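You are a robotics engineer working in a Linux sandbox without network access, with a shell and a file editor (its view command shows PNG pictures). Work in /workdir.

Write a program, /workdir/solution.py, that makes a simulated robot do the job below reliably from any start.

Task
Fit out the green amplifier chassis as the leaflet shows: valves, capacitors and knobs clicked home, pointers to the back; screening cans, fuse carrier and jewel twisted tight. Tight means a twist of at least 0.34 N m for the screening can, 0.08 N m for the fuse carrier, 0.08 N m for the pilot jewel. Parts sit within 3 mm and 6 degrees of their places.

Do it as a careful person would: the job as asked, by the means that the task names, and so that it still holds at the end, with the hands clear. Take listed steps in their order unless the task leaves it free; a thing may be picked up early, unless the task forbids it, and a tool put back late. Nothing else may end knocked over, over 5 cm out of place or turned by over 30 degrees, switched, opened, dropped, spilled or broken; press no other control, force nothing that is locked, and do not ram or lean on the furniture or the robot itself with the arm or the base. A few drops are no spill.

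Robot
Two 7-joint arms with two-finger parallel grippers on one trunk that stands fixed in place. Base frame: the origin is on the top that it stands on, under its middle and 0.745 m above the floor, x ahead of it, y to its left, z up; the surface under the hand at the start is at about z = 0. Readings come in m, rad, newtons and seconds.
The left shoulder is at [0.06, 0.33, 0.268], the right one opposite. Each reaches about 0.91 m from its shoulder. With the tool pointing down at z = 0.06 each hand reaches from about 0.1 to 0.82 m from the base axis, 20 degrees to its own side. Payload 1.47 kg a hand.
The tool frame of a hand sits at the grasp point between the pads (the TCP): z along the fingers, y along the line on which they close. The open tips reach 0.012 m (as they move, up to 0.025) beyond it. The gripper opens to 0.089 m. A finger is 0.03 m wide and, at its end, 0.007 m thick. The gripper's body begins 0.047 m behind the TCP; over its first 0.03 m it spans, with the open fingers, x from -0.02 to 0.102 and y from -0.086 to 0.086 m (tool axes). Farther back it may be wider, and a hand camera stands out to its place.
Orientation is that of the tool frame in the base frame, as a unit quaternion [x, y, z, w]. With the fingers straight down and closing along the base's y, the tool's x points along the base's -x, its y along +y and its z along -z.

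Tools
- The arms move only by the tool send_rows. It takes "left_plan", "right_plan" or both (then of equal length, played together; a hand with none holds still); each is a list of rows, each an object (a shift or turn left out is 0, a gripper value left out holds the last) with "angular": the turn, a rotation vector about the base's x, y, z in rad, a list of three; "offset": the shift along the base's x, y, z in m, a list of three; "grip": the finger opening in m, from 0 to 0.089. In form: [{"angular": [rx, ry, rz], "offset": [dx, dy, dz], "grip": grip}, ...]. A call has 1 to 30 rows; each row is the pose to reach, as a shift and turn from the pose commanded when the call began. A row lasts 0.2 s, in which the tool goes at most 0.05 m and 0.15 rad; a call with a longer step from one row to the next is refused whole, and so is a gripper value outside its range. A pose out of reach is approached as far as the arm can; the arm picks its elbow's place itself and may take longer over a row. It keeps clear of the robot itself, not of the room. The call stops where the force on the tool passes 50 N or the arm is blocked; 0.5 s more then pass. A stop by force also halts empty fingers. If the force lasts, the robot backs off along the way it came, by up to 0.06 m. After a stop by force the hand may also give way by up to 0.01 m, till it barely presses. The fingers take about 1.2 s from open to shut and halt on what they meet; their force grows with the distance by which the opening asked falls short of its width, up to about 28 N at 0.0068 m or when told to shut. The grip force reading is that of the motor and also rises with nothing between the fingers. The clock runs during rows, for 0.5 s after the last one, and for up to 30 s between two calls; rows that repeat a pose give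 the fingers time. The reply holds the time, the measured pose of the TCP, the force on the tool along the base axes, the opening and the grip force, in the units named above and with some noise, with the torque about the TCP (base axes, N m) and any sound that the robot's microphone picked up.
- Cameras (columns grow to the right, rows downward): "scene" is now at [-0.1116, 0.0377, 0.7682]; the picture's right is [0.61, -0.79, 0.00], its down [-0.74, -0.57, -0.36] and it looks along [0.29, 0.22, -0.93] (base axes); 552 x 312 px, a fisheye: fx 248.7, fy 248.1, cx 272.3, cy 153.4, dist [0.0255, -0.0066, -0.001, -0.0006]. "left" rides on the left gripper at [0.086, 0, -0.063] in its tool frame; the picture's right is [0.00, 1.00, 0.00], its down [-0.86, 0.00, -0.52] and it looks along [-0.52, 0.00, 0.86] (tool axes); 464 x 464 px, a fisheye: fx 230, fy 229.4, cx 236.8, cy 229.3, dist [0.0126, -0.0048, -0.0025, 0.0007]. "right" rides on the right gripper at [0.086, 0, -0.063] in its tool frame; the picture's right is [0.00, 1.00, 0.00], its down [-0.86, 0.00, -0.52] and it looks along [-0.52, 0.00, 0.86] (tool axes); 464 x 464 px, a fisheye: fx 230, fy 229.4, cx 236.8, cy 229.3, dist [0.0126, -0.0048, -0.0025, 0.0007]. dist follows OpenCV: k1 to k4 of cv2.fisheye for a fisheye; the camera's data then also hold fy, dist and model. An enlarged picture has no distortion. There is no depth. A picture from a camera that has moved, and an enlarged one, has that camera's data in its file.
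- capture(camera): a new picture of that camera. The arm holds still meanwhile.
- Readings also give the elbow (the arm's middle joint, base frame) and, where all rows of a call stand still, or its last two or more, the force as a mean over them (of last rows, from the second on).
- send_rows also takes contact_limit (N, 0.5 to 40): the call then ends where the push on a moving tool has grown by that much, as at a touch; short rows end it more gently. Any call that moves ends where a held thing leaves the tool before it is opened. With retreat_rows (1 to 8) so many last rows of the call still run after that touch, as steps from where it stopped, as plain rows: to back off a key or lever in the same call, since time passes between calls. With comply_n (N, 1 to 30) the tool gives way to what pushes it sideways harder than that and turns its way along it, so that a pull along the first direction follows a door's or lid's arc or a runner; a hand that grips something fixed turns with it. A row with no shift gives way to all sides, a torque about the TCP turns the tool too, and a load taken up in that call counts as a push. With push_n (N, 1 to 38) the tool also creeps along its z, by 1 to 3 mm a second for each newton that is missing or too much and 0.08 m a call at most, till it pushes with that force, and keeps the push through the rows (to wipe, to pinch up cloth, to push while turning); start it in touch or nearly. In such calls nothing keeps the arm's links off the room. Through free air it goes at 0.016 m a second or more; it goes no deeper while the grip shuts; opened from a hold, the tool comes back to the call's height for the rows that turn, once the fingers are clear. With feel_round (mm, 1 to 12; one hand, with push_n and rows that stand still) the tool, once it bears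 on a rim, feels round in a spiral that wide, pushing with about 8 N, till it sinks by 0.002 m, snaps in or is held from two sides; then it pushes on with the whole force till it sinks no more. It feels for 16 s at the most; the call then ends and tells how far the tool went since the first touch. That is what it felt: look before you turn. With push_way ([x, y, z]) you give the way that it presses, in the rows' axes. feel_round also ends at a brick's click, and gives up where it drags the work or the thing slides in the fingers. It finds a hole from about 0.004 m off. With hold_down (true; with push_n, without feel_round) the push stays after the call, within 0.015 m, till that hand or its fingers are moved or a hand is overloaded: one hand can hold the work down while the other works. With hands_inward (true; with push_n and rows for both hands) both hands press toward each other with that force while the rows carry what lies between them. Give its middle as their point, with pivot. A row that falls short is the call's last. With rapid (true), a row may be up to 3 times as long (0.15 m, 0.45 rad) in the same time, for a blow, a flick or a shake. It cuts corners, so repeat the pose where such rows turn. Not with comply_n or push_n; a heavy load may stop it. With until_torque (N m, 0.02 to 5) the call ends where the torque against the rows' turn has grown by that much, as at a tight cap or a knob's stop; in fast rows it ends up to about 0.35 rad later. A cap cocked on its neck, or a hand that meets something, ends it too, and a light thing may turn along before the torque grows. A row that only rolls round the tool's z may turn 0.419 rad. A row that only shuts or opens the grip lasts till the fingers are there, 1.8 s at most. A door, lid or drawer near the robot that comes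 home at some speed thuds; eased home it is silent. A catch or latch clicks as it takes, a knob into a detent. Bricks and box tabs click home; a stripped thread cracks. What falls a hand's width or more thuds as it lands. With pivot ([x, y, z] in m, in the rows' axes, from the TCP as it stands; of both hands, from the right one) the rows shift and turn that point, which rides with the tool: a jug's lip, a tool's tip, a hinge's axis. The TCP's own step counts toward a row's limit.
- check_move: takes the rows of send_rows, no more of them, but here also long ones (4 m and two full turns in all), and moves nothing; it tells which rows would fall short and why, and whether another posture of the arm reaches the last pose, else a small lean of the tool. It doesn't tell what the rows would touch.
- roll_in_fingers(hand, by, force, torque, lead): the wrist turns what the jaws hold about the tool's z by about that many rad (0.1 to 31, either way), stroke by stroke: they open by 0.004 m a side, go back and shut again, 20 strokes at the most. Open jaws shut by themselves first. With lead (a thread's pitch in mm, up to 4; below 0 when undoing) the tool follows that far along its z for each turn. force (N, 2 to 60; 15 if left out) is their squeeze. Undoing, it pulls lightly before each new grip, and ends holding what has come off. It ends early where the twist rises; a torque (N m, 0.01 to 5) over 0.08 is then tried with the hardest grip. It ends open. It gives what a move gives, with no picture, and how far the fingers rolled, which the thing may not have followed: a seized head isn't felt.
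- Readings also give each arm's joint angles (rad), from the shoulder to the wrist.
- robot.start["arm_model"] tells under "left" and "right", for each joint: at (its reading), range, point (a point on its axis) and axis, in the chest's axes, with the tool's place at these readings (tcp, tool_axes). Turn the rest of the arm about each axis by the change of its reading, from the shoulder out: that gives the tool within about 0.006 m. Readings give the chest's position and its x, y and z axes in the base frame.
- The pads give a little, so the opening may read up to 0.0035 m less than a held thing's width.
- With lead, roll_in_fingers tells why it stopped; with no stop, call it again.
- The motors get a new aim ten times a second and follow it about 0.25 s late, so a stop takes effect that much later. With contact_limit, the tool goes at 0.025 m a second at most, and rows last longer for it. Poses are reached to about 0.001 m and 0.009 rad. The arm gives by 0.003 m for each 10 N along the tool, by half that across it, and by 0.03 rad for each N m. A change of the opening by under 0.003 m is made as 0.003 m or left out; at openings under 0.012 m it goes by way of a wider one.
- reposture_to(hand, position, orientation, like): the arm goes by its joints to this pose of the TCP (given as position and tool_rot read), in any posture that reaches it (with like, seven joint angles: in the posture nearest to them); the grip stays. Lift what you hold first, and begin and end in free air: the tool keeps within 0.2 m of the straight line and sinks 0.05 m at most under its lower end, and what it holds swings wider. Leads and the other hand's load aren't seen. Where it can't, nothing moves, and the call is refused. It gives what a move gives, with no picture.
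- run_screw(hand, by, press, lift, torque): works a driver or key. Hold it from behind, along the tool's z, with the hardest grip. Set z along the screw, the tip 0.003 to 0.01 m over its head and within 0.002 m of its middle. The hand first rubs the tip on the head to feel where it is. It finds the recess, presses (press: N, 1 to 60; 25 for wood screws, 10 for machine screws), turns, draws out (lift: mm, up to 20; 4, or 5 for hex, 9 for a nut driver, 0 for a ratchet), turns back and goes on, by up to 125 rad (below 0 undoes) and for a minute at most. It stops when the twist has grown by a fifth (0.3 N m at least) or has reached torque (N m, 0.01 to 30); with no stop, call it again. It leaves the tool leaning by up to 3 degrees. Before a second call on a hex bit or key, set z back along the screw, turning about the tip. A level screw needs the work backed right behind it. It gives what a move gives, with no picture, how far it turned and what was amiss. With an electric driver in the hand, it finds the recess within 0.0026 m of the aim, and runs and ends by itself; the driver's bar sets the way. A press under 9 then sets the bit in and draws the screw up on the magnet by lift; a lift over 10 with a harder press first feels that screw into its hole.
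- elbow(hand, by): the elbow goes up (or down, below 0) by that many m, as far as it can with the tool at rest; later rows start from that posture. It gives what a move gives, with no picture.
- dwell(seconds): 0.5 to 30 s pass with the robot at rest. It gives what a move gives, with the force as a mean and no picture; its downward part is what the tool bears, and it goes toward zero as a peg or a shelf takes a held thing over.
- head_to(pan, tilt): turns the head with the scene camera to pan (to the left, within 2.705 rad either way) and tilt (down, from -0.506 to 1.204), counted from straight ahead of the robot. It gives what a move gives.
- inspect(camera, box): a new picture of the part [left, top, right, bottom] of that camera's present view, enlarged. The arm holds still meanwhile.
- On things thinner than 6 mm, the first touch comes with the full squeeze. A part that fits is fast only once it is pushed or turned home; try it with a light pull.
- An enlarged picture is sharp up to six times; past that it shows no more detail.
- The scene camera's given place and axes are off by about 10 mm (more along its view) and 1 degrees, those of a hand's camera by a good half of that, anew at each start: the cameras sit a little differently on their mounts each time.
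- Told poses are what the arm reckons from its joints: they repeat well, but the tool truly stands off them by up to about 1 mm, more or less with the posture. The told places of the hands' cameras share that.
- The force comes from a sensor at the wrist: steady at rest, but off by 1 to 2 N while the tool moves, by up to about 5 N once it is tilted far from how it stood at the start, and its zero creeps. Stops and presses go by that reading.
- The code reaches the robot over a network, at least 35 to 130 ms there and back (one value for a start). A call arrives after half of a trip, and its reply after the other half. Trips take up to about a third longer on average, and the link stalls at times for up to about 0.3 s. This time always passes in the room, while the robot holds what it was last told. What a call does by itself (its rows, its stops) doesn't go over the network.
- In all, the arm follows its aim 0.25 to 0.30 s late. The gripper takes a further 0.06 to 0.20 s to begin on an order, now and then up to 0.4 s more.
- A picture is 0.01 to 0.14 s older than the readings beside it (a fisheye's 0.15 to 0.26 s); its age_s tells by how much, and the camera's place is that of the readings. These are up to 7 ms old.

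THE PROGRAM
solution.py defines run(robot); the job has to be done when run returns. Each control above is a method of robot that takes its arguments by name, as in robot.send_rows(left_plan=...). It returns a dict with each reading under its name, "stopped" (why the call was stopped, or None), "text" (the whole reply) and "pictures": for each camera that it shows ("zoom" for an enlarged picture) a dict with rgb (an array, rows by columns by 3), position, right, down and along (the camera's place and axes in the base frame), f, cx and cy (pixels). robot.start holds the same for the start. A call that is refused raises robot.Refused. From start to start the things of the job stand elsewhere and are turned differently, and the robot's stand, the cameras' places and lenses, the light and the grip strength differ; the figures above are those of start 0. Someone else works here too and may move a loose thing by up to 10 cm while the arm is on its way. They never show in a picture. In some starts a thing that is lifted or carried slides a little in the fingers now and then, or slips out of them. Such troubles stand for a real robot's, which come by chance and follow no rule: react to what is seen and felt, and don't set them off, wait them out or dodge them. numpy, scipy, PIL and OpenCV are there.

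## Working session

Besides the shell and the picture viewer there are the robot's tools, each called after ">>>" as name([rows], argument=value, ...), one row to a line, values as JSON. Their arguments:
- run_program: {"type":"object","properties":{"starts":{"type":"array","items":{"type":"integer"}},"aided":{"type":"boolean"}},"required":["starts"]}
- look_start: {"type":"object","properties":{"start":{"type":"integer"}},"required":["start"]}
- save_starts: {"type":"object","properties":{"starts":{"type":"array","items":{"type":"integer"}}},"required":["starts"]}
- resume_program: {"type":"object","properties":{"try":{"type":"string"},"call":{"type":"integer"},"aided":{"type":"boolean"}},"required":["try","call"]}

Start 0 reads:
clock: 0.0
left_position: [0.398, 0.3792, 0.3616]
left_tool_rot: [0.0, 1.0, 0.0, 0.0]
left_ft_force: [0.0, 0.0, 0.0]
left_torque: [0.0, 0.0, 0.0]
left_finger_gap: 0.0888
left_grasp_force: 0.0
left_joint angles: [-0.915, -0.562, 0.548, 2.082, 0.283, 1.553, 2.7]
left_elbow: [0.0092, 0.22, 0.5402]
right_position: [0.4981, 0.0335, 0.2948]
right_tool_rot: [0.0, 1.0, 0.0, 0.0]
right_ft_force: [0.0, 0.0, 0.0]
right_torque: [0.0, 0.0, 0.0]
right_finger_gap: 0.0888
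right_grasp_force: 0.1
right_joint angles: [0.51, 0.328, 0.227, 1.438, -0.073, 1.384, -2.403]
right_elbow: [0.179, -0.2498, 0.529]
chest position: [0.0001, 0.0001, 0.2678]
chest axes: [[1.0, 0.0, 0.0], [0.0, 1.0, 0.0], [0.0, 0.0, 1.0]]
head pan, tilt: [0.661, 1.201]
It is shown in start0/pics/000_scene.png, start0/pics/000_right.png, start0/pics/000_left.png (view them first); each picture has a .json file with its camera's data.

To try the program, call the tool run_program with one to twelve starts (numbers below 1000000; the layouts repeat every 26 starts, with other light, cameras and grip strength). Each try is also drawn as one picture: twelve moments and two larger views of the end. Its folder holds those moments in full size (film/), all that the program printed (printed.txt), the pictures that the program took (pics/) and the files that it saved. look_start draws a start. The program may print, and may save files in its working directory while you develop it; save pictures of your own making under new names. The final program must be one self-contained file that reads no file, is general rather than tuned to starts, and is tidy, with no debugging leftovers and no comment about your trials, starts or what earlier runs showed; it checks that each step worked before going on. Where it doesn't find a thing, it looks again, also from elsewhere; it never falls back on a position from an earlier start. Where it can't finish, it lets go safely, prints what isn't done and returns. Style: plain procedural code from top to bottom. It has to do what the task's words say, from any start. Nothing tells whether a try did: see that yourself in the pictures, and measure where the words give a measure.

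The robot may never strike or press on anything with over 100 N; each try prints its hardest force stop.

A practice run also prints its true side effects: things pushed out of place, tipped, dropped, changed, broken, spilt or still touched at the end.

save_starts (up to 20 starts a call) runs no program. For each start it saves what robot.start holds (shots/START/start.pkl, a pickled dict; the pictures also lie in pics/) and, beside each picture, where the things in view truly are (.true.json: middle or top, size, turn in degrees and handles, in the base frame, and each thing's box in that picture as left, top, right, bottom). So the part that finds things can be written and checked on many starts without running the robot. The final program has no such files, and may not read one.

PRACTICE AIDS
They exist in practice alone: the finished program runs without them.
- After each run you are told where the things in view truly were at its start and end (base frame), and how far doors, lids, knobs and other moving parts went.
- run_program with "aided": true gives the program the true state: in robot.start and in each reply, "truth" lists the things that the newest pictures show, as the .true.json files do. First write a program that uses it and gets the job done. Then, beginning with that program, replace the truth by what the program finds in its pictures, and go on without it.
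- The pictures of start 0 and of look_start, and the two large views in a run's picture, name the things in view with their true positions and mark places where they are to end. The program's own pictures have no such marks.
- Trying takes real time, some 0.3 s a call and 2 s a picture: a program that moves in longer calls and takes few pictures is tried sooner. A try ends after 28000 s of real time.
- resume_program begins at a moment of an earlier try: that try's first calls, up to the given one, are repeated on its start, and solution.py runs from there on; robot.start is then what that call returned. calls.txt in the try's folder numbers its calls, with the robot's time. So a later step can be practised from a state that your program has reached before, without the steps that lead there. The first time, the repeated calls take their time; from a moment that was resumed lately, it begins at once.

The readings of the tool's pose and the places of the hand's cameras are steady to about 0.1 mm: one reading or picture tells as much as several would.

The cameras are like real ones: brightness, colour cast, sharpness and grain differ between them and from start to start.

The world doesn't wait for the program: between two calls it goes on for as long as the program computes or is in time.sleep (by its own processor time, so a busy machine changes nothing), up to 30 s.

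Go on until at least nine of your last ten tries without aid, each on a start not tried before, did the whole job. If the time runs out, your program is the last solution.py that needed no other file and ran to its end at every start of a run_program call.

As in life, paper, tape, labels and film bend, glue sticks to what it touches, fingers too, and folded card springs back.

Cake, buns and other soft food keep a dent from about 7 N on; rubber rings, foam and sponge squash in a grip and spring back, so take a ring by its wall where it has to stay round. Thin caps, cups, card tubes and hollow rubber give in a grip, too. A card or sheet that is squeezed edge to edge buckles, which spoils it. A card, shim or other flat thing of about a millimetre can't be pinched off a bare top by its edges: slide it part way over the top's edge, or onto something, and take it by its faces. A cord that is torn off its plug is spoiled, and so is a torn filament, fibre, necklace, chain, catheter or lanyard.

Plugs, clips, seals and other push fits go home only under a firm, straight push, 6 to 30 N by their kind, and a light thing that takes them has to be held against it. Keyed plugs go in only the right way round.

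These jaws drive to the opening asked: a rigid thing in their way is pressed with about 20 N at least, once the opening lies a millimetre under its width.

```bash
cd /workdir; ls -laR . | head -50; cat start0/pics/*.json; nproc; free -g; python3 --version
```

```text
.:
total 16
drwxr-xr-x  4 agent agent 4096 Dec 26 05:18 .
drwxr-xr-x 22 root  root  4096 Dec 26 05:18 ..
drwxr-xr-x  2 agent agent 4096 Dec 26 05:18 pics
drwxr-xr-x  3 agent agent 4096 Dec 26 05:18 start0

./pics:
total 8
drwxr-xr-x 2 agent agent 4096 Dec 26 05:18 .
drwxr-xr-x 4 agent agent 4096 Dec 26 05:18 ..

./start0:
total 12
drwxr-xr-x 3 agent agent 4096 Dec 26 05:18 .
drwxr-xr-x 4 agent agent 4096 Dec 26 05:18 ..
drwxr-xr-x 2 agent agent 4096 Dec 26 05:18 pics

./start0/pics:
total 980
drwxr-xr-x 2 agent agent   4096 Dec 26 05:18 .
drwxr-xr-x 3 agent agent   4096 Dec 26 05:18 ..
-rw-r--r-- 1 agent agent    273 Jan  1  1970 000_left.json
-rw-r--r-- 1 agent agent 371803 Jan  1  1970 000_left.png
-rw-r--r-- 1 agent agent    271 Jan  1  1970 000_right.json
-rw-r--r-- 1 agent agent 344625 Jan  1  1970 000_right.png
-rw-r--r-- 1 agent agent    274 Jan  1  1970 000_scene.json
-rw-r--r-- 1 agent agent 260183 Jan  1  1970 000_scene.png
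{"position": [0.3111, 0.3804, 0.4237], "right": [-0.0001, 1.0, 0.0007], "down": [0.8568, -0.0002, 0.5157], "along": [0.5157, 0.0006, -0.8568], "f": 230.0, "cx": 236.8, "cy": 229.3, "fy": 229.4, "dist": [0.0126, -0.0048, -0.0025, 0.0007], "model": "fisheye", "age_s": 0.215}{"position": [0.4109, 0.0327, 0.3583], "right": [-0.0004, 1.0, 0.0022], "down": [0.8568, -0.0008, 0.5157], "along": [0.5157, 0.0022, -0.8568], "f": 230.0, "cx": 236.8, "cy": 229.3, "fy": 229.4, "dist": [0.0126, -0.0048, -0.0025, 0.0007], "model": "fisheye", "age_s": 0.2}{"position": [-0.1116, 0.0377, 0.7682], "right": [0.6143, -0.789, 0.0], "down": [-0.7354, -0.5726, -0.3624], "along": [0.2859, 0.2226, -0.932], "f": 248.7, "cx": 272.3, "cy": 153.4, "fy": 248.1, "dist": [0.0255, -0.0066, -0.001, -0.0006], "model": "fisheye", "age_s": 0.243}2
               total        used        free      shared  buff/cache   available
Mem:               3           0           3           0           0           3
Swap:              0           0           0
Python 3.13.15
```

View /workdir/start0/pics/000_scene.png

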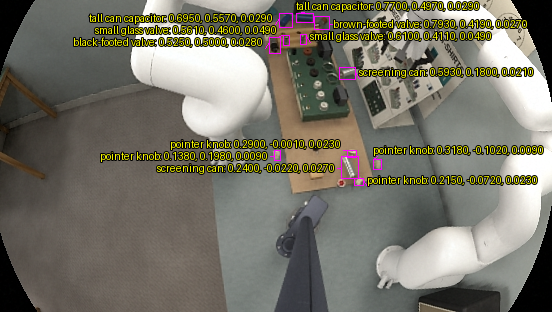

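View /workdir/start0/pics/000_right.png

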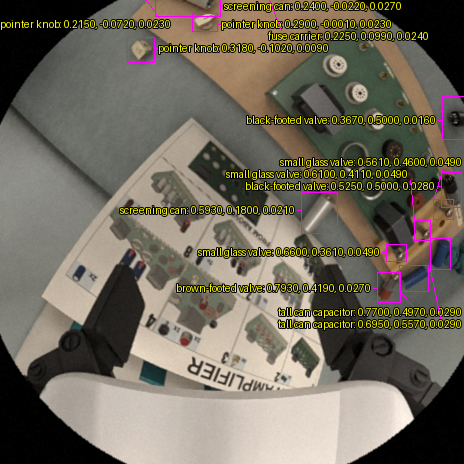

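View /workdir/start0/pics/000_left.png

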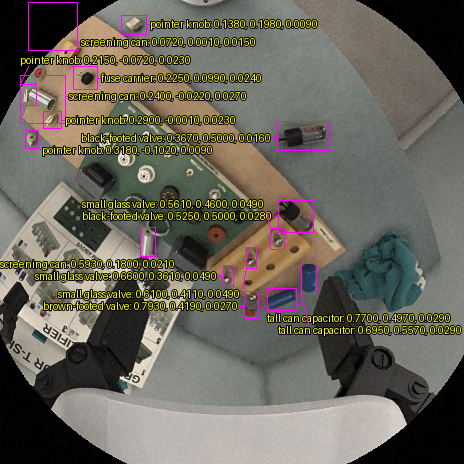

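>>> save_starts(starts=[0,1,2,3,4,5,6,7,8,9,10,11,12,13,14,15,16,17,18,19])

```text
shots/0: start.pkl, pics/000_scene.true.json, pics/000_right.true.json, pics/000_left.true.json
shots/1: start.pkl, pics/000_scene.true.json, pics/000_right.true.json, pics/000_left.true.json
shots/2: start.pkl, pics/000_scene.true.json, pics/000_right.true.json, pics/000_left.true.json
shots/3: start.pkl, pics/000_scene.true.json, pics/000_right.true.json, pics/000_left.true.json
shots/4: start.pkl, pics/000_scene.true.json, pics/000_right.true.json, pics/000_left.true.json
shots/5: start.pkl, pics/000_scene.true.json, pics/000_right.true.json, pics/000_left.true.json
shots/6: start.pkl, pics/000_scene.true.json, pics/000_right.true.json, pics/000_left.true.json
shots/7: start.pkl, pics/000_scene.true.json, pics/000_right.true.json, pics/000_left.true.json
shots/8: start.pkl, pics/000_scene.true.json, pics/000_right.true.json, pics/000_left.true.json
shots/9: start.pkl, pics/000_scene.true.json, pics/000_right.true.json, pics/000_left.true.json
shots/10: start.pkl, pics/000_scene.true.json, pics/000_right.true.json, pics/000_left.true.json
shots/11: start.pkl, pics/000_scene.true.json, pics/000_right.true.json, pics/000_left.true.json
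shots/12: start.pkl, pics/000_scene.true.json, pics/000_right.true.json, pics/000_left.true.json
shots/13: start.pkl, pics/000_scene.true.json, pics/000_right.true.json, pics/000_left.true.json
shots/14: start.pkl, pics/000_scene.true.json, pics/000_right.true.json, pics/000_left.true.json
shots/15: start.pkl, pics/000_scene.true.json, pics/000_right.true.json, pics/000_left.true.json
shots/16: start.pkl, pics/000_scene.true.json, pics/000_right.true.json, pics/000_left.true.json
shots/17: start.pkl, pics/000_scene.true.json, pics/000_right.true.json, pics/000_left.true.json
shots/18: start.pkl, pics/000_scene.true.json, pics/000_right.true.json, pics/000_left.true.json
shots/19: start.pkl, pics/000_scene.true.json, pics/000_right.true.json, pics/000_left.true.json
```

>>> save_starts(starts=[20,21,22,23,24,25])

```text
shots/20: start.pkl, pics/000_scene.true.json, pics/000_right.true.json, pics/000_left.true.json
shots/21: start.pkl, pics/000_scene.true.json, pics/000_right.true.json, pics/000_left.true.json
shots/22: start.pkl, pics/000_scene.true.json, pics/000_right.true.json, pics/000_left.true.json
shots/23: start.pkl, pics/000_scene.true.json, pics/000_right.true.json, pics/000_left.true.json
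shots/24: start.pkl, pics/000_scene.true.json, pics/000_right.true.json, pics/000_left.true.json
shots/25: start.pkl, pics/000_scene.true.json, pics/000_right.true.json, pics/000_left.true.json
```

>>> look_start(start=1)

```text
clock: 0.0
left_position: [0.3623, 0.5289, 0.3719]
left_tool_rot: [-0.001, 1.0, 0.0, 0.0]
left_ft_force: [0.0, 0.0, 0.0]
left_torque: [0.0, 0.0, 0.0]
left_finger_gap: 0.0888
left_grasp_force: 0.1
left_joint angles: [-1.04, -0.412, 0.351, 2.002, 0.138, 1.529, 2.423]
left_elbow: [0.039, 0.258, 0.5561]
right_position: [0.462, 0.0206, 0.3419]
right_tool_rot: [-0.001, 1.0, 0.0, 0.0]
right_ft_force: [0.0, 0.0, 0.0]
right_torque: [0.0, 0.0, 0.0]
right_finger_gap: 0.0888
right_grasp_force: 0.1
right_joint angles: [0.567, 0.199, 0.173, 1.473, -0.035, 1.471, -2.402]
right_elbow: [0.1469, -0.2639, 0.5448]
chest position: [0.0001, -0.0001, 0.2681]
chest axes: [[1.0, 0.0, 0.0], [0.0, 1.0, 0.0], [0.0, 0.0, 1.0]]
head pan, tilt: [-0.03, 0.925]
pictures: runs/003_start1/pics/000_scene.png, runs/003_start1/pics/000_right.png, runs/003_start1/pics/000_left.png
```

```bash
cd /workdir; ls -R shots/0 runs; python3 -c "
import json
for c in ['scene','right','left']:
    d=json.load(open(f'shots/0/pics/000_{c}.true.json'))
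    print(c, type(d))
    for t in (d if isinstance(d,list) else d.items()): print('  ',t)
"; python3 -c "
import pickle
d=pickle.load(open('/workdir/shots/0/start.pkl','rb'))
for k,v in d.items():
    if k=='pictures':
        for c,p in v.items(): print(c,{a:(b.shape if a=='rgb' else b) for a,b in p.items()})
    else: print(k,v)
"; pip list 2>/dev/null
```

```text
runs:
003_start1

runs/003_start1:
pics

runs/003_start1/pics:
000_left.json
000_left.png
000_right.json
000_right.png
000_scene.json
000_scene.png

shots/0:
pics
start.pkl

shots/0/pics:
000_left.json
000_left.png
000_left.true.json
000_right.json
000_right.png
000_right.true.json
000_scene.json
000_scene.png
000_scene.true.json
scene <class 'dict'>
   ('time_s', 0.0)
   ('things', [{'name': 'brown-footed valve', 'centre': [0.793, 0.419, 0.027], 'size': [0.032, 0.032, 0.09], 'yaw': 89.0, 'tilt': 91, 'foot_top_z': [0.008, 0.047], 'box': [314, 16, 329, 29]}, {'name': 'black-footed valve', 'centre': [0.525, 0.5, 0.028], 'size': [0.032, 0.032, 0.09], 'yaw': -37.0, 'tilt': 91, 'foot_top_z': [0.008, 0.047], 'box': [269, 37, 280, 53]}, {'name': 'black-footed valve', 'centre': [0.367, 0.5, 0.016], 'size': [0.032, 0.032, 0.09], 'yaw': 17.0, 'tilt': 91, 'foot_top_z': [-0.004, 0.035]}, {'name': 'small glass valve', 'centre': [0.66, 0.361, 0.049], 'size': [0.021, 0.021, 0.056], 'yaw': -135.0, 'tilt': 0, 'foot_top_z': [0.021, 0.077]}, {'name': 'screening can', 'centre': [0.593, 0.18, 0.021], 'size': [0.029, 0.029, 0.069], 'yaw': 55.0, 'tilt': 79, 'foot_top_z': [-0.006, 0.048], 'box': [339, 67, 355, 79]}, {'name': 'small glass valve', 'centre': [0.61, 0.411, 0.049], 'size': [0.021, 0.021, 0.056], 'yaw': -135.0, 'tilt': 0, 'foot_top_z': [0.021, 0.077], 'box': [300, 34, 306, 44]}, {'name': 'screening can', 'centre': [0.24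, -0.022, 0.027], 'size': [0.029, 0.029, 0.069], 'yaw': -35.0, 'tilt': 90, 'foot_top_z': [0.008, 0.045], 'box': [341, 156, 358, 178]}, {'name': 'small glass valve', 'centre': [0.561, 0.46, 0.049], 'size': [0.021, 0.021, 0.056], 'yaw': -135.0, 'tilt': 0, 'foot_top_z': [0.021, 0.077], 'box': [283, 35, 289, 45]}, {'name': 'screening can', 'centre': [0.072, 0.001, 0.015], 'size': [0.029, 0.029, 0.069], 'yaw': 24.0, 'tilt': 90, 'foot_top_z': [-0.006, 0.035]}, {'name': 'tall can capacitor', 'centre': [0.77, 0.497, 0.029], 'size': [0.035, 0.035, 0.07], 'yaw': -149.0, 'tilt': 90, 'foot_top_z': [0.01, 0.049], 'box': [296, 13, 313, 22]}, {'name': 'tall can capacitor', 'centre': [0.695, 0.557, 0.029], 'size': [0.035, 0.035, 0.07], 'yaw': -77.0, 'tilt': 90, 'foot_top_z': [0.009, 0.05], 'box': [279, 13, 292, 27]}, {'name': 'pointer knob', 'centre': [0.318, -0.102, 0.009], 'size': [0.023, 0.029, 0.021], 'yaw': -57.0, 'tilt': 107, 'foot_top_z': [-0.005, 0.023], 'box': [373, 159, 381, 169]}, {'name': 'pointer knob', 'centre': [0.29, -0.001, 0.023], 'size': [0.023, 0.029, 0.021], 'yaw': 27.0, 'tilt': 0, 'foot_top_z': [0.012, 0.033], 'box': [347, 150, 356, 157]}, {'name': 'pointer knob', 'centre': [0.215, -0.072, 0.023], 'size': [0.023, 0.029, 0.021], 'yaw': 72.0, 'tilt': 0, 'foot_top_z': [0.012, 0.033], 'box': [354, 178, 363, 185]}, {'name': 'pointer knob', 'centre': [0.138, 0.198, 0.009], 'size': [0.023, 0.029, 0.021], 'yaw': 18.0, 'tilt': 100, 'foot_top_z': [-0.009, 0.026], 'box': [274, 150, 280, 160]}, {'name': 'fuse carrier', 'centre': [0.225, 0.099, 0.024], 'size': [0.023, 0.023, 0.031], 'yaw': -41.0, 'tilt': 90, 'foot_top_z': [0.011, 0.036]}])
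right <class 'dict'>
   ('time_s', 0.0)
   ('things', [{'name': 'brown-footed valve', 'centre': [0.793, 0.419, 0.027], 'size': [0.032, 0.032, 0.09], 'yaw': 89.0, 'tilt': 91, 'foot_top_z': [0.008, 0.047], 'box': [377, 272, 400, 302]}, {'name': 'black-footed valve', 'centre': [0.525, 0.5, 0.028], 'size': [0.032, 0.032, 0.09], 'yaw': -37.0, 'tilt': 91, 'foot_top_z': [0.008, 0.047], 'box': [441, 172, 461, 207]}, {'name': 'black-footed valve', 'centre': [0.367, 0.5, 0.016], 'size': [0.032, 0.032, 0.09], 'yaw': 17.0, 'tilt': 91, 'foot_top_z': [-0.004, 0.035], 'box': [442, 96, 482, 139]}, {'name': 'small glass valve', 'centre': [0.66, 0.361, 0.049], 'size': [0.021, 0.021, 0.056], 'yaw': -135.0, 'tilt': 0, 'foot_top_z': [0.021, 0.077], 'box': [386, 244, 406, 262]}, {'name': 'screening can', 'centre': [0.593, 0.18, 0.021], 'size': [0.029, 0.029, 0.069], 'yaw': 55.0, 'tilt': 79, 'foot_top_z': [-0.006, 0.048], 'box': [301, 192, 337, 233]}, {'name': 'small glass valve', 'centre': [0.61, 0.411, 0.049], 'size': [0.021, 0.021, 0.056], 'yaw': -135.0, 'tilt': 0, 'foot_top_z': [0.021, 0.077], 'box': [414, 220, 430, 240]}, {'name': 'screening can', 'centre': [0.24, -0.022, 0.027], 'size': [0.029, 0.029, 0.069], 'yaw': -35.0, 'tilt': 90, 'foot_top_z': [0.008, 0.045], 'box': [155, -28, 220, 16]}, {'name': 'small glass valve', 'centre': [0.561, 0.46, 0.049], 'size': [0.021, 0.021, 0.056], 'yaw': -135.0, 'tilt': 0, 'foot_top_z': [0.021, 0.077], 'box': [433, 199, 453, 219]}, {'name': 'screening can', 'centre': [0.072, 0.001, 0.015], 'size': [0.029, 0.029, 0.069], 'yaw': 24.0, 'tilt': 90, 'foot_top_z': [-0.006, 0.035]}, {'name': 'tall can capacitor', 'centre': [0.77, 0.497, 0.029], 'size': [0.035, 0.035, 0.07], 'yaw': -149.0, 'tilt': 90, 'foot_top_z': [0.01, 0.049], 'box': [399, 265, 428, 291]},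 {'name': 'tall can capacitor', 'centre': [0.695, 0.557, 0.029], 'size': [0.035, 0.035, 0.07], 'yaw': -77.0, 'tilt': 90, 'foot_top_z': [0.009, 0.05], 'box': [430, 238, 450, 269]}, {'name': 'pointer knob', 'centre': [0.318, -0.102, 0.009], 'size': [0.023, 0.029, 0.021], 'yaw': -57.0, 'tilt': 107, 'foot_top_z': [-0.005, 0.023], 'box': [127, 37, 154, 62]}, {'name': 'pointer knob', 'centre': [0.29, -0.001, 0.023], 'size': [0.023, 0.029, 0.021], 'yaw': 27.0, 'tilt': 0, 'foot_top_z': [0.012, 0.033], 'box': [192, 13, 217, 31]}, {'name': 'pointer knob', 'centre': [0.215, -0.072, 0.023], 'size': [0.023, 0.029, 0.021], 'yaw': 72.0, 'tilt': 0, 'foot_top_z': [0.012, 0.033], 'box': [145, -27, 173, -2]}, {'name': 'pointer knob', 'centre': [0.138, 0.198, 0.009], 'size': [0.023, 0.029, 0.021], 'yaw': 18.0, 'tilt': 100, 'foot_top_z': [-0.009, 0.026]}, {'name': 'fuse carrier', 'centre': [0.225, 0.099, 0.024], 'size': [0.023, 0.023, 0.031], 'yaw': -41.0, 'tilt': 90, 'foot_top_z': [0.011, 0.036], 'box': [268, -23, 295, -3]}])
left <class 'dict'>
   ('time_s', 0.0)
   ('things', [{'name': 'brown-footed valve', 'centre': [0.793, 0.419, 0.027], 'size': [0.032, 0.032, 0.09], 'yaw': 89.0, 'tilt': 91, 'foot_top_z': [0.008, 0.047], 'box': [244, 291, 258, 318]}, {'name': 'black-footed valve', 'centre': [0.525, 0.5, 0.028], 'size': [0.032, 0.032, 0.09], 'yaw': -37.0, 'tilt': 91, 'foot_top_z': [0.008, 0.047], 'box': [278, 200, 313, 232]}, {'name': 'black-footed valve', 'centre': [0.367, 0.5, 0.016], 'size': [0.032, 0.032, 0.09], 'yaw': 17.0, 'tilt': 91, 'foot_top_z': [-0.004, 0.035], 'box': [277, 121, 329, 150]}, {'name': 'small glass valve', 'centre': [0.66, 0.361, 0.049], 'size': [0.021, 0.021, 0.056], 'yaw': -135.0, 'tilt': 0, 'foot_top_z': [0.021, 0.077], 'box': [223, 266, 233, 285]}, {'name': 'screening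 can', 'centre': [0.593, 0.18, 0.021], 'size': [0.029, 0.029, 0.069], 'yaw': 55.0, 'tilt': 79, 'foot_top_z': [-0.006, 0.048], 'box': [140, 227, 155, 256]}, {'name': 'small glass valve', 'centre': [0.61, 0.411, 0.049], 'size': [0.021, 0.021, 0.056], 'yaw': -135.0, 'tilt': 0, 'foot_top_z': [0.021, 0.077], 'box': [246, 247, 256, 268]}, {'name': 'screening can', 'centre': [0.24, -0.022, 0.027], 'size': [0.029, 0.029, 0.069], 'yaw': -35.0, 'tilt': 90, 'foot_top_z': [0.008, 0.045], 'box': [20, 75, 65, 123]}, {'name': 'small glass valve', 'centre': [0.561, 0.46, 0.049], 'size': [0.021, 0.021, 0.056], 'yaw': -135.0, 'tilt': 0, 'foot_top_z': [0.021, 0.077], 'box': [270, 228, 284, 249]}, {'name': 'screening can', 'centre': [0.072, 0.001, 0.015], 'size': [0.029, 0.029, 0.069], 'yaw': 24.0, 'tilt': 90, 'foot_top_z': [-0.006, 0.035], 'box': [28, 2, 77, 50]}, {'name': 'tall can capacitor', 'centre': [0.77, 0.497, 0.029], 'size': [0.035, 0.035, 0.07], 'yaw': -149.0, 'tilt': 90, 'foot_top_z': [0.01, 0.049], 'box': [267, 288, 296, 310]}, {'name': 'tall can capacitor', 'centre': [0.695, 0.557, 0.029], 'size': [0.035, 0.035, 0.07], 'yaw': -77.0, 'tilt': 90, 'foot_top_z': [0.009, 0.05], 'box': [301, 263, 316, 293]}, {'name': 'pointer knob', 'centre': [0.318, -0.102, 0.009], 'size': [0.023, 0.029, 0.021], 'yaw': -57.0, 'tilt': 107, 'foot_top_z': [-0.005, 0.023], 'box': [25, 130, 38, 148]}, {'name': 'pointer knob', 'centre': [0.29, -0.001, 0.023], 'size': [0.023, 0.029, 0.021], 'yaw': 27.0, 'tilt': 0, 'foot_top_z': [0.012, 0.033], 'box': [43, 111, 61, 128]}, {'name': 'pointer knob', 'centre': [0.215, -0.072, 0.023], 'size': [0.023, 0.029, 0.021], 'yaw': 72.0, 'tilt': 0, 'foot_top_z': [0.012, 0.033], 'box': [20, 84, 36, 105]}, {'name': 'pointer knob', 'centre': [0.138, 0.198, 0.009], 'size': [0.023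, 0.029, 0.021], 'yaw': 18.0, 'tilt': 100, 'foot_top_z': [-0.009, 0.026], 'box': [121, 15, 146, 34]}, {'name': 'fuse carrier', 'centre': [0.225, 0.099, 0.024], 'size': [0.023, 0.023, 0.031], 'yaw': -41.0, 'tilt': 90, 'foot_top_z': [0.011, 0.036], 'box': [73, 66, 97, 89]}])
stopped None
text clock: 0.0
left_position: [0.398, 0.3792, 0.3616]
left_tool_rot: [0.0, 1.0, 0.0, 0.0]
left_ft_force: [0.0, 0.0, 0.0]
left_torque: [0.0, 0.0, 0.0]
left_finger_gap: 0.0888
left_grasp_force: 0.0
left_joint angles: [-0.915, -0.562, 0.548, 2.082, 0.283, 1.553, 2.7]
left_elbow: [0.0092, 0.22, 0.5402]
right_position: [0.4981, 0.0335, 0.2948]
right_tool_rot: [0.0, 1.0, 0.0, 0.0]
right_ft_force: [0.0, 0.0, 0.0]
right_torque: [0.0, 0.0, 0.0]
right_finger_gap: 0.0888
right_grasp_force: 0.1
right_joint angles: [0.51, 0.328, 0.227, 1.438, -0.073, 1.384, -2.403]
right_elbow: [0.179, -0.2498, 0.529]
chest position: [0.0001, 0.0001, 0.2678]
chest axes: [[1.0, 0.0, 0.0], [0.0, 1.0, 0.0], [0.0, 0.0, 1.0]]
head pan, tilt: [0.661, 1.201]
clock 0.0
left_position [0.398, 0.3792, 0.3616]
left_tool_rot [0.0, 1.0, 0.0, 0.0]
left_ft_force [0.0, 0.0, 0.0]
left_torque [0.0, 0.0, 0.0]
left_finger_gap 0.0888
left_grasp_force 0.0
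left_joint angles [-0.915, -0.562, 0.548, 2.082, 0.283, 1.553, 2.7]
left_elbow [0.0092, 0.22, 0.5402]
right_position [0.4981, 0.0335, 0.2948]
right_tool_rot [0.0, 1.0, 0.0, 0.0]
right_ft_force [0.0, 0.0, 0.0]
right_torque [0.0, 0.0, 0.0]
right_finger_gap 0.0888
right_grasp_force 0.1
right_joint angles [0.51, 0.328, 0.227, 1.438, -0.073, 1.384, -2.403]
right_elbow [0.179, -0.2498, 0.529]
chest position [0.0001, 0.0001, 0.2678]
chest axes [[1.0, 0.0, 0.0], [0.0, 1.0, 0.0], [0.0, 0.0, 1.0]]
head pan, tilt [0.661, 1.201]
scene {'position': array([-0.1116,  0.0377,  0.7682]), 'right': array([ 0.6143, -0.789 ,  0.    ]), 'down': array([-0.7354, -0.5726, -0.3624]), 'along': array([ 0.2859,  0.2226, -0.932 ]), 'f': 248.7, 'cx': 272.3, 'cy': 153.4, 'fy': 248.1, 'dist': array([ 0.0255, -0.0066, -0.001 , -0.0006]), 'model': 'fisheye', 'age_s': 0.243, 'rgb': (312, 552, 3)}
right {'position': array([0.4109, 0.0327, 0.3583]), 'right': array([-4.0e-04,  1.0e+00,  2.2e-03]), 'down': array([ 8.568e-01, -8.000e-04,  5.157e-01]), 'along': array([ 0.5157,  0.0022, -0.8568]), 'f': 230.0, 'cx': 236.8, 'cy': 229.3, 'fy': 229.4, 'dist': array([ 0.0126, -0.0048, -0.0025,  0.0007]), 'model': 'fisheye', 'age_s': 0.2, 'rgb': (464, 464, 3)}
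left {'position': array([0.3111, 0.3804, 0.4237]), 'right': array([-1.e-04,  1.e+00,  7.e-04]), 'down': array([ 8.568e-01, -2.000e-04,  5.157e-01]), 'along': array([ 5.157e-01,  6.000e-04, -8.568e-01]), 'f': 230.0, 'cx': 236.8, 'cy': 229.3, 'fy': 229.4, 'dist': array([ 0.0126, -0.0048, -0.0025,  0.0007]), 'model': 'fisheye', 'age_s': 0.215, 'rgb': (464, 464, 3)}
arm_model {'left': {'at': [-0.91368, -0.56269, 0.54873, 2.08235, 0.28274, 1.55404, 2.69968], 'range': [[-3.05433, 3.05433], [-2.02458, 2.05949], [-3.05433, 3.05433], [-0.05236, 3.15905], [-3.05433, 3.05433], [-1.65806, 3.10669], [-3.05433, 3.05433]], 'point': [[0.06, 0.33, 0.0], [0.06, 0.33, 0.0], [-0.0355, 0.2063, 0.2479], [0.0094, 0.2195, 0.2718], [0.3293, 0.3469, 0.3403], [0.3293, 0.3469, 0.3403], [0.398, 0.3793, 0.2433]], 'axis': [[0.0, 0.0, -1.0], [-0.7918, 0.6108, 0.0], [0.3258, 0.4223, -0.8459], [-0.4061, 0.8705, 0.2782], [-0.904, -0.4272, 0.0172], [-0.4273, 0.9041, -0.0007], [0.0001, 0.0008, 1.0]], 'slides': [False, False, False, False, False, False, False], 'tcp': [0.398, 0.3792, 0.0935], 'tool_axes': [[-1.0, 0.0004, 0.0001], [0.0004, 1.0, -0.0008], [-0.0001, -0.0008, -1.0]]}, 'right': {'at': [0.50946, 0.32795, 0.22742, 1.43745, -0.07348, 1.38422, -2.40262], 'range': [[-3.05433, 3.05433], [-2.02458, 2.05949], [-3.05433, 3.05433], [-0.05236, 3.15905], [-3.05433, 3.05433], [-1.65806, 3.10669], [-3.05433, 3.05433]], 'point': [[0.06, -0.33, 0.0], [0.06, -0.33, 0.0], [0.1424, -0.284, 0.2774], [0.1789, -0.25, 0.2609], [0.4421, -0.0179, 0.2735], [0.4421, -0.0179, 0.2735], [0.4983, 0.0333, 0.1765]], 'axis': [[0.0, 0.0, 1.0], [-0.4878, 0.873, 0.0], [0.2812, 0.1571, 0.9467], [-0.6616, 0.7464, 0.0726], [0.7264, 0.6619, -0.1852], [-0.6734, 0.7392, 0.0005], [-0.0001, 0.0006, -1.0]], 'slides': [False, False, False, False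, False, False, False], 'tcp': [0.4983, 0.0334, 0.0267], 'tool_axes': [[-1.0, 0.0001, 0.0001], [0.0001, 1.0, 0.0006], [-0.0001, 0.0006, -1.0]]}}
```

View /workdir/runs/003_start1/pics/000_scene.png

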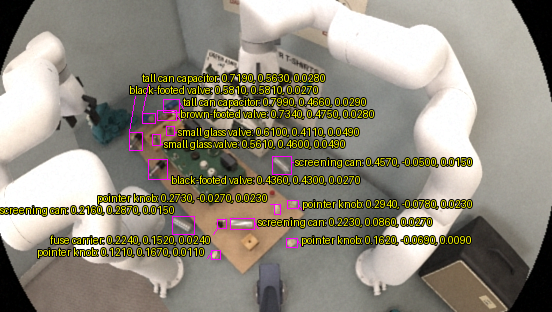

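View /workdir/runs/003_start1/pics/000_left.png

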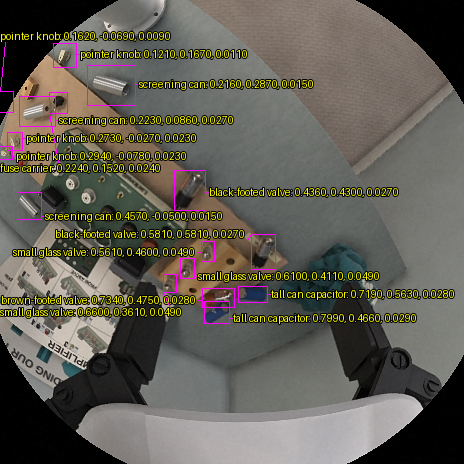

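```bash
cd /workdir; mkdir -p dev; cat > dev/tab.py <<'E'
import json,sys
for s in range(26):
    al={}
    for c in ['scene','right','left']:
        d=json.load(open(f'shots/{s}/pics/000_{c}.true.json'))
        for t in d['things']:
            al[(t['name'],tuple(t['centre']))]=t
        extra=[k for k in d if k not in('time_s','things')]
        if extra: print(extra)
    print('start',s,len(al))
    line=[]
    for k in sorted(al):
        t=al[k]
        if t['name']=='small glass valve' and s>3: 
            continue
        line.append('%s(%d,%d,%d y%d t%d)'%(t['name'].split()[0][:5],*[round(1000*x) for x in t['centre']],t['yaw'],t['tilt']))
    print('   ',' '.join(line))
E
python3 dev/tab.py; python3 -c "
import numpy, scipy, cv2, PIL; print(numpy.__version__, scipy.__version__, cv2.__version__, PIL.__version__)"; python3 -m pip list 2>/dev/null | head -30; which gcc g++ cc
```

```text
start 0 16
    black(367,500,16 y17 t91) black(525,500,28 y-37 t91) brown(793,419,27 y89 t91) fuse(225,99,24 y-41 t90) point(138,198,9 y18 t100) point(215,-72,23 y72 t0) point(290,-1,23 y27 t0) point(318,-102,9 y-57 t107) scree(72,1,15 y24 t90) scree(240,-22,27 y-35 t90) scree(593,180,21 y55 t79) small(561,460,49 y-135 t0) small(610,411,49 y-135 t0) small(660,361,49 y-135 t0) tall(695,557,29 y-77 t90) tall(770,497,29 y-149 t90)
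start 1 16
    black(436,430,27 y60 t91) black(581,581,27 y-112 t91) brown(734,475,28 y24 t91) fuse(224,152,24 y48 t90) point(121,167,11 y-117 t0) point(162,-69,9 y38 t107) point(273,-27,23 y104 t0) point(294,-78,23 y-17 t0) scree(216,287,15 y-116 t90) scree(223,86,27 y175 t90) scree(457,-50,15 y131 t90) small(561,460,49 y-135 t0) small(610,411,49 y-135 t0) small(660,361,49 y-135 t0) tall(719,563,28 y71 t70) tall(799,466,29 y-132 t90)
start 2 16
    black(412,575,16 y159 t91) black(694,494,60 y-135 t0) brown(843,646,16 y-138 t91) fuse(192,56,23 y-52 t90) point(169,142,23 y-46 t0) point(290,-32,23 y128 t0) point(303,136,23 y-49 t0) point(345,-67,9 y-38 t107) scree(181,325,15 y94 t90) scree(339,15,27 y-123 t90) scree(407,52,26 y-169 t89) small(596,496,49 y-135 t0) small(646,446,49 y-135 t0) small(695,397,49 y-135 t0) tall(795,513,29 y148 t90) tall(841,443,26 y-37 t75)
start 3 16
    black(462,510,23 y97 t102) black(658,459,60 y-135 t0) brown(872,532,16 y-142 t91) fuse(252,470,12 y-72 t90) point(99,178,11 y14 t0) point(214,-91,11 y30 t0) point(225,79,23 y-127 t0) point(275,-71,23 y-135 t0) scree(209,327,15 y-21 t90) scree(330,-30,27 y-69 t90) scree(531,109,15 y-76 t90) small(561,460,49 y-135 t0) small(610,411,49 y-135 t0) small(660,361,49 y-135 t0) tall(717,587,25 y58 t77) tall(818,236,18 y-63 t90)
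start 4 16
    black(426,456,26 y168 t71) black(564,567,27 y82 t91) brown(822,273,16 y-37 t91) fuse(277,343,12 y-26 t90) point(90,153,11 y-90 t0) point(225,58,23 y-103 t0) point(229,-66,23 y-148 t0) point(320,0,23 y149 t0) scree(315,278,27 y-89 t90) scree(335,122,27 y41 t90) scree(542,105,15 y-88 t90) tall(737,458,29 y-148 t90) tall(755,513,29 y-111 t90)
start 5 16
    black(393,393,28 y14 t90) black(442,453,27 y107 t91) brown(739,463,28 y44 t91) fuse(242,311,12 y-134 t90) point(66,116,9 y100 t100) point(142,-19,11 y-130 t0) point(196,-43,23 y-81 t0) point(236,45,23 y-143 t0) scree(256,212,27 y-68 t90) scree(339,82,27 y-16 t90) scree(545,117,14 y87 t90) tall(719,542,29 y69 t90) tall(840,456,18 y-71 t90)
start 6 16
    black(423,416,28 y110 t91) black(563,553,28 y119 t91) brown(796,404,25 y-6 t107) fuse(253,212,24 y-120 t90) point(130,182,9 y6 t100) point(195,21,23 y-44 t0) point(210,-85,14 y-21 t18) point(334,41,23 y-20 t0) scree(278,277,27 y127 t90) scree(304,-18,27 y100 t90) scree(504,65,14 y-7 t90) tall(722,569,26 y13 t74) tall(766,519,28 y35 t108)
start 7 16
    black(414,456,24 y93 t75) black(609,508,60 y-135 t0) brown(738,469,28 y-165 t91) fuse(143,135,24 y92 t90) point(178,23,23 y-35 t0) point(268,-83,23 y-5 t0) point(302,358,11 y-109 t0) point(331,-30,23 y-146 t0) scree(57,125,15 y159 t90) scree(65,-50,15 y-161 t90) scree(603,181,17 y-73 t85) tall(726,596,17 y85 t90) tall(798,401,26 y-62 t105)
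start 8 16
    black(372,481,16 y-17 t91) black(500,552,22 y84 t102) brown(741,455,28 y50 t91) fuse(105,90,24 y73 t90) point(124,177,11 y108 t0) point(181,26,23 y-39 t0) point(322,-4,23 y-131 t0) point(327,49,23 y40 t0) scree(153,233,15 y139 t90) scree(296,97,47 y-135 t0) scree(424,-8,15 y-27 t90) tall(676,516,30 y-129 t90) tall(872,594,18 y67 t90)
start 9 16
    black(412,395,27 y26 t91) black(460,457,28 y112 t91) brown(800,465,28 y39 t91) fuse(212,157,24 y90 t90) point(123,112,23 y147 t0) point(258,-107,23 y-114 t0) point(348,-90,9 y-53 t107) point(361,3,23 y127 t0) scree(224,107,27 y127 t90) scree(298,310,26 y-63 t89) scree(532,120,21 y7 t103) tall(733,328,25 y-87 t103) tall(800,324,17 y112 t90)
start 10 16
    black(504,644,16 y-101 t91) black(658,459,60 y-135 t0) brown(844,254,16 y-43 t91) fuse(126,59,24 y-32 t90) point(165,-49,9 y165 t100) point(224,-40,23 y53 t0) point(316,88,23 y-134 t0) point(327,320,23 y88 t0) scree(106,182,15 y6 t90) scree(423,-23,15 y-8 t90) scree(563,152,21 y-85 t78) tall(683,540,47 y-135 t0) tall(766,454,30 y-176 t90)
start 11 16
    black(429,395,28 y101 t91) black(533,586,22 y86 t78) brown(827,438,25 y-79 t108) fuse(140,91,24 y48 t90) point(226,98,23 y70 t0) point(229,-104,11 y28 t0) point(238,291,11 y58 t0) point(304,40,23 y81 t0) scree(178,-78,14 y-128 t90) scree(215,164,27 y-73 t90) scree(486,55,15 y-68 t90) tall(736,488,30 y-33 t90) tall(771,292,17 y74 t90)
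start 12 16
    black(448,418,28 y115 t91) black(537,579,24 y93 t76) brown(791,300,16 y112 t91) fuse(173,192,24 y148 t90) point(256,89,23 y-107 t0) point(269,328,11 y-85 t0) point(296,124,23 y35 t0) point(338,94,23 y113 t0) scree(85,169,15 y117 t90) scree(145,9,27 y-131 t90) scree(380,17,26 y174 t89) tall(683,540,47 y-135 t0) tall(742,446,29 y-139 t90)
start 13 16
    black(402,556,16 y80 t91) black(495,478,28 y163 t91) brown(782,446,28 y101 t91) fuse(110,125,24 y-112 t90) pilot(276,100,24 y-31 t0) point(183,-40,23 y103 t0) point(212,287,11 y26 t0) point(277,-54,23 y-106 t0) point(376,-47,9 y-36 t107) scree(94,172,15 y-40 t90) scree(281,17,27 y-170 t90) scree(359,30,27 y-78 t90) tall(713,341,29 y141 t90) tall(720,537,29 y-173 t90)
start 14 16
    black(384,473,15 y180 t91) black(433,524,15 y176 t91) brown(893,545,16 y36 t91) fuse(131,215,12 y55 t90) point(81,147,9 y136 t100) point(164,-13,23 y-165 t0) point(253,-46,23 y4 t0) point(302,99,23 y13 t0) scree(289,287,26 y-94 t91) scree(424,15,22 y27 t102) scree(465,91,27 y90 t90) tall(733,501,30 y-104 t90) tall(748,381,30 y138 t90)
start 15 16
    black(440,453,28 y113 t90) black(512,511,28 y115 t91) brown(708,409,60 y-135 t0) fuse(158,105,24 y174 t90) point(157,-43,9 y-64 t107) point(183,-63,11 y-142 t0) point(212,188,23 y-8 t0) point(383,-66,9 y-59 t107) scree(78,233,14 y-26 t90) scree(255,-80,26 y103 t89) scree(481,74,21 y-89 t79) tall(721,500,30 y-136 t90) tall(815,486,25 y83 t103)
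start 16 16
    black(455,630,16 y84 t91) black(579,582,27 y11 t91) brown(762,289,16 y111 t91) fuse(283,247,24 y-49 t90) point(180,255,9 y80 t100) point(266,-64,23 y-167 t0) point(273,-4,23 y-137 t0) point(303,59,23 y-161 t0) scree(141,22,27 y37 t90) scree(291,125,27 y79 t90) scree(554,153,15 y-132 t90) tall(731,536,29 y-162 t90) tall(805,402,25 y-82 t76)
start 17 16
    black(488,467,28 y-61 t91) black(552,592,24 y94 t75) brown(878,543,16 y-121 t91) fuse(235,285,12 y108 t90) point(106,103,23 y104 t0) point(179,-59,11 y-104 t0) point(260,-67,23 y-36 t0) point(267,94,23 y-116 t0) scree(292,144,27 y10 t90) scree(316,294,27 y-21 t90) scree(368,59,27 y-165 t90) tall(725,538,30 y-136 t90) tall(743,480,47 y-135 t0)
start 18 16
    black(344,405,16 y-64 t91) black(582,555,28 y-42 t91) brown(828,395,16 y-61 t91) fuse(162,226,12 y41 t90) point(256,175,23 y145 t0) point(263,108,23 y-131 t0) point(308,-47,23 y16 t0) point(308,30,23 y72 t0) scree(203,-91,22 y173 t104) scree(304,266,27 y-87 t90) scree(593,175,14 y-54 t90) tall(706,545,29 y-173 t90) tall(731,459,30 y-142 t90)
start 19 16
    black(457,521,22 y88 t80) black(658,459,60 y-135 t0) brown(736,335,16 y-42 t91) fuse(164,245,12 y157 t90) point(175,14,23 y23 t0) point(242,247,23 y-15 t0) point(267,-73,23 y-155 t0) point(271,62,23 y-20 t0) scree(185,-148,15 y82 t90) scree(273,125,27 y-52 t90) scree(425,-58,15 y128 t90) tall(734,464,30 y-131 t90) tall(894,398,18 y141 t90)
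start 20 16
    black(374,481,16 y100 t91) black(559,606,23 y88 t103) brown(803,397,23 y-4 t104) fuse(303,338,12 y-115 t90) point(152,-32,11 y22 t0) point(216,-57,23 y-152 t0) point(302,-52,23 y107 t0) point(305,273,23 y100 t0) scree(124,105,27 y104 t90) scree(275,42,27 y-100 t90) scree(516,67,15 y133 t90) tall(771,261,18 y98 t90) tall(799,468,29 y148 t90)
start 21 16
    black(484,467,28 y174 t91) black(557,568,27 y-81 t91) brown(708,409,60 y-135 t0) fuse(166,248,16 y146 t180) point(118,101,23 y121 t0) point(220,82,23 y-7 t0) point(292,-69,23 y29 t0) point(335,-33,23 y149 t0) scree(213,-104,21 y120 t78) scree(243,236,26 y-114 t91) scree(451,40,21 y3 t103) tall(788,462,29 y171 t90) tall(814,623,18 y-113 t90)
start 22 16
    black(403,480,18 y120 t94) black(501,491,28 y-21 t91) brown(734,284,16 y-78 t91) fuse(191,186,24 y38 t90) point(115,188,11 y-118 t0) point(198,-49,23 y55 t0) point(267,21,23 y-119 t0) point(305,-32,23 y123 t0) scree(225,61,27 y-69 t90) scree(311,339,25 y176 t111) scree(438,-13,15 y-45 t90) tall(719,504,30 y-113 t90) tall(793,445,29 y110 t90)
start 23 16
    black(505,632,16 y-34 t91) black(658,459,60 y-135 t0) brown(929,328,16 y-50 t91) fuse(118,190,12 y31 t90) point(172,-4,23 y-169 t0) point(283,305,23 y63 t0) point(305,-41,23 y-61 t0) point(307,99,23 y-25 t0) scree(191,303,15 y-94 t90) scree(234,-68,26 y-173 t89) scree(605,187,15 y-44 t90) tall(693,508,30 y46 t90) tall(861,387,18 y-175 t90)
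start 24 16
    black(412,402,28 y117 t91) black(456,545,16 y163 t91) brown(672,531,28 y-109 t91) fuse(24,205,12 y130 t90) point(181,-34,23 y46 t0) point(203,30,23 y-165 t0) point(257,228,23 y145 t0) point(284,-38,23 y-44 t0) scree(193,276,15 y-25 t90) scree(234,-81,26 y-164 t91) scree(422,-48,15 y105 t90) tall(750,311,17 y-45 t90) tall(906,413,18 y167 t90)
start 25 16
    black(402,393,28 y137 t91) black(500,492,28 y117 t91) brown(846,495,16 y64 t91) fuse(147,159,24 y87 t90) point(276,246,23 y170 t0) point(286,-33,23 y93 t0) point(293,146,23 y10 t0) point(386,-39,9 y-55 t107) scree(191,27,26 y111 t90) scree(252,330,15 y-33 t90) scree(590,156,14 y-4 t90) tall(683,517,30 y-128 t90) tall(757,514,29 y129 t90)
2.3.5 1.16.1 4.12.0 12.3.0which: no gcc in (/usr/local/sbin:/usr/local/bin:/usr/sbin:/usr/bin:/sbin:/bin)
which: no g++ in (/usr/local/sbin:/usr/local/bin:/usr/sbin:/usr/bin:/sbin:/bin)
which: no cc in (/usr/local/sbin:/usr/local/bin:/usr/sbin:/usr/bin:/sbin:/bin)
```

```bash
cd /workdir; python3 -c "
import cv2,numpy as np,pickle
ims=[]
for s in [0,1,2,3]:
    d=pickle.load(open(f'shots/{s}/start.pkl','rb'))
    ims.append(cv2.resize(d['pictures']['scene']['rgb'][:,:,::-1],None,fx=1.8,fy=1.8,interpolation=cv2.INTER_CUBIC))
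cv2.imwrite('dev/v.png',np.vstack([np.hstack(ims[:2]),np.hstack(ims[2:])]))
"
```

```text
(no output)
```

View /workdir/dev/v.png

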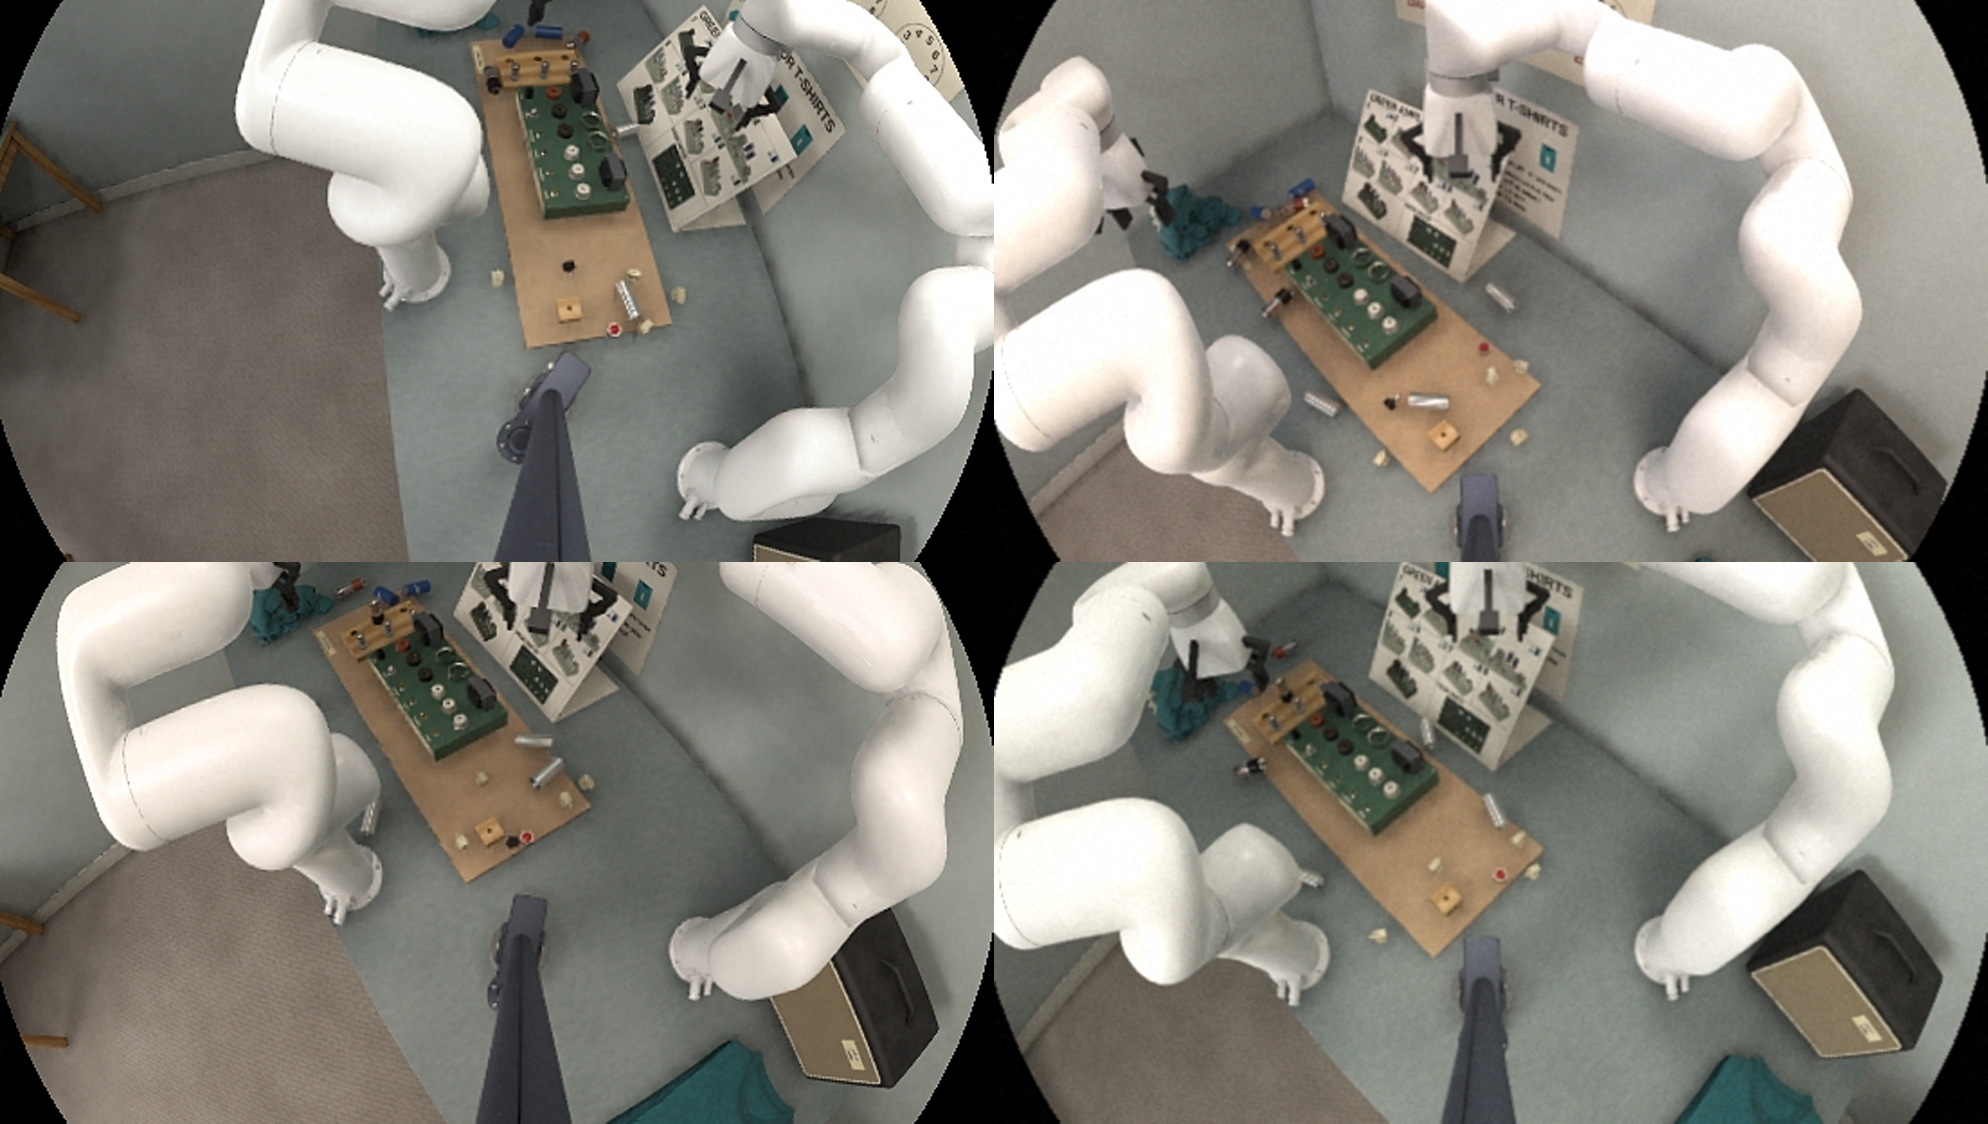

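```bash
cd /workdir; cat > solution.py <<'E'
import numpy as np
def run(robot):
    print(robot.start.get('truth'))
    r=robot.inspect(camera='right', box=[40,110,330,400])
    print({k:(v if k!='rgb' else v.shape) for k,v in r['pictures']['zoom'].items()})
    print(r['text'])
    for b in ([160,110,260,210],[100,180,200,280],[180,200,280,300],[240,240,340,340],[60,220,160,320],[130,270,230,370],[210,300,310,400]):
        r=robot.inspect(camera='right', box=b)
        print({k:(v if k!='rgb' else v.shape) for k,v in r['pictures']['zoom'].items()})
    r=robot.inspect(camera='left', box=[70,100,250,280])
    r=robot.inspect(camera='left', box=[190,180,370,360])
    r=robot.inspect(camera='scene', box=[260,30,400,200])
    print({k:(v if k!='rgb' else v.shape) for k,v in r['pictures']['zoom'].items()})
    print(r.keys())
E
```

```text
(no output)
```

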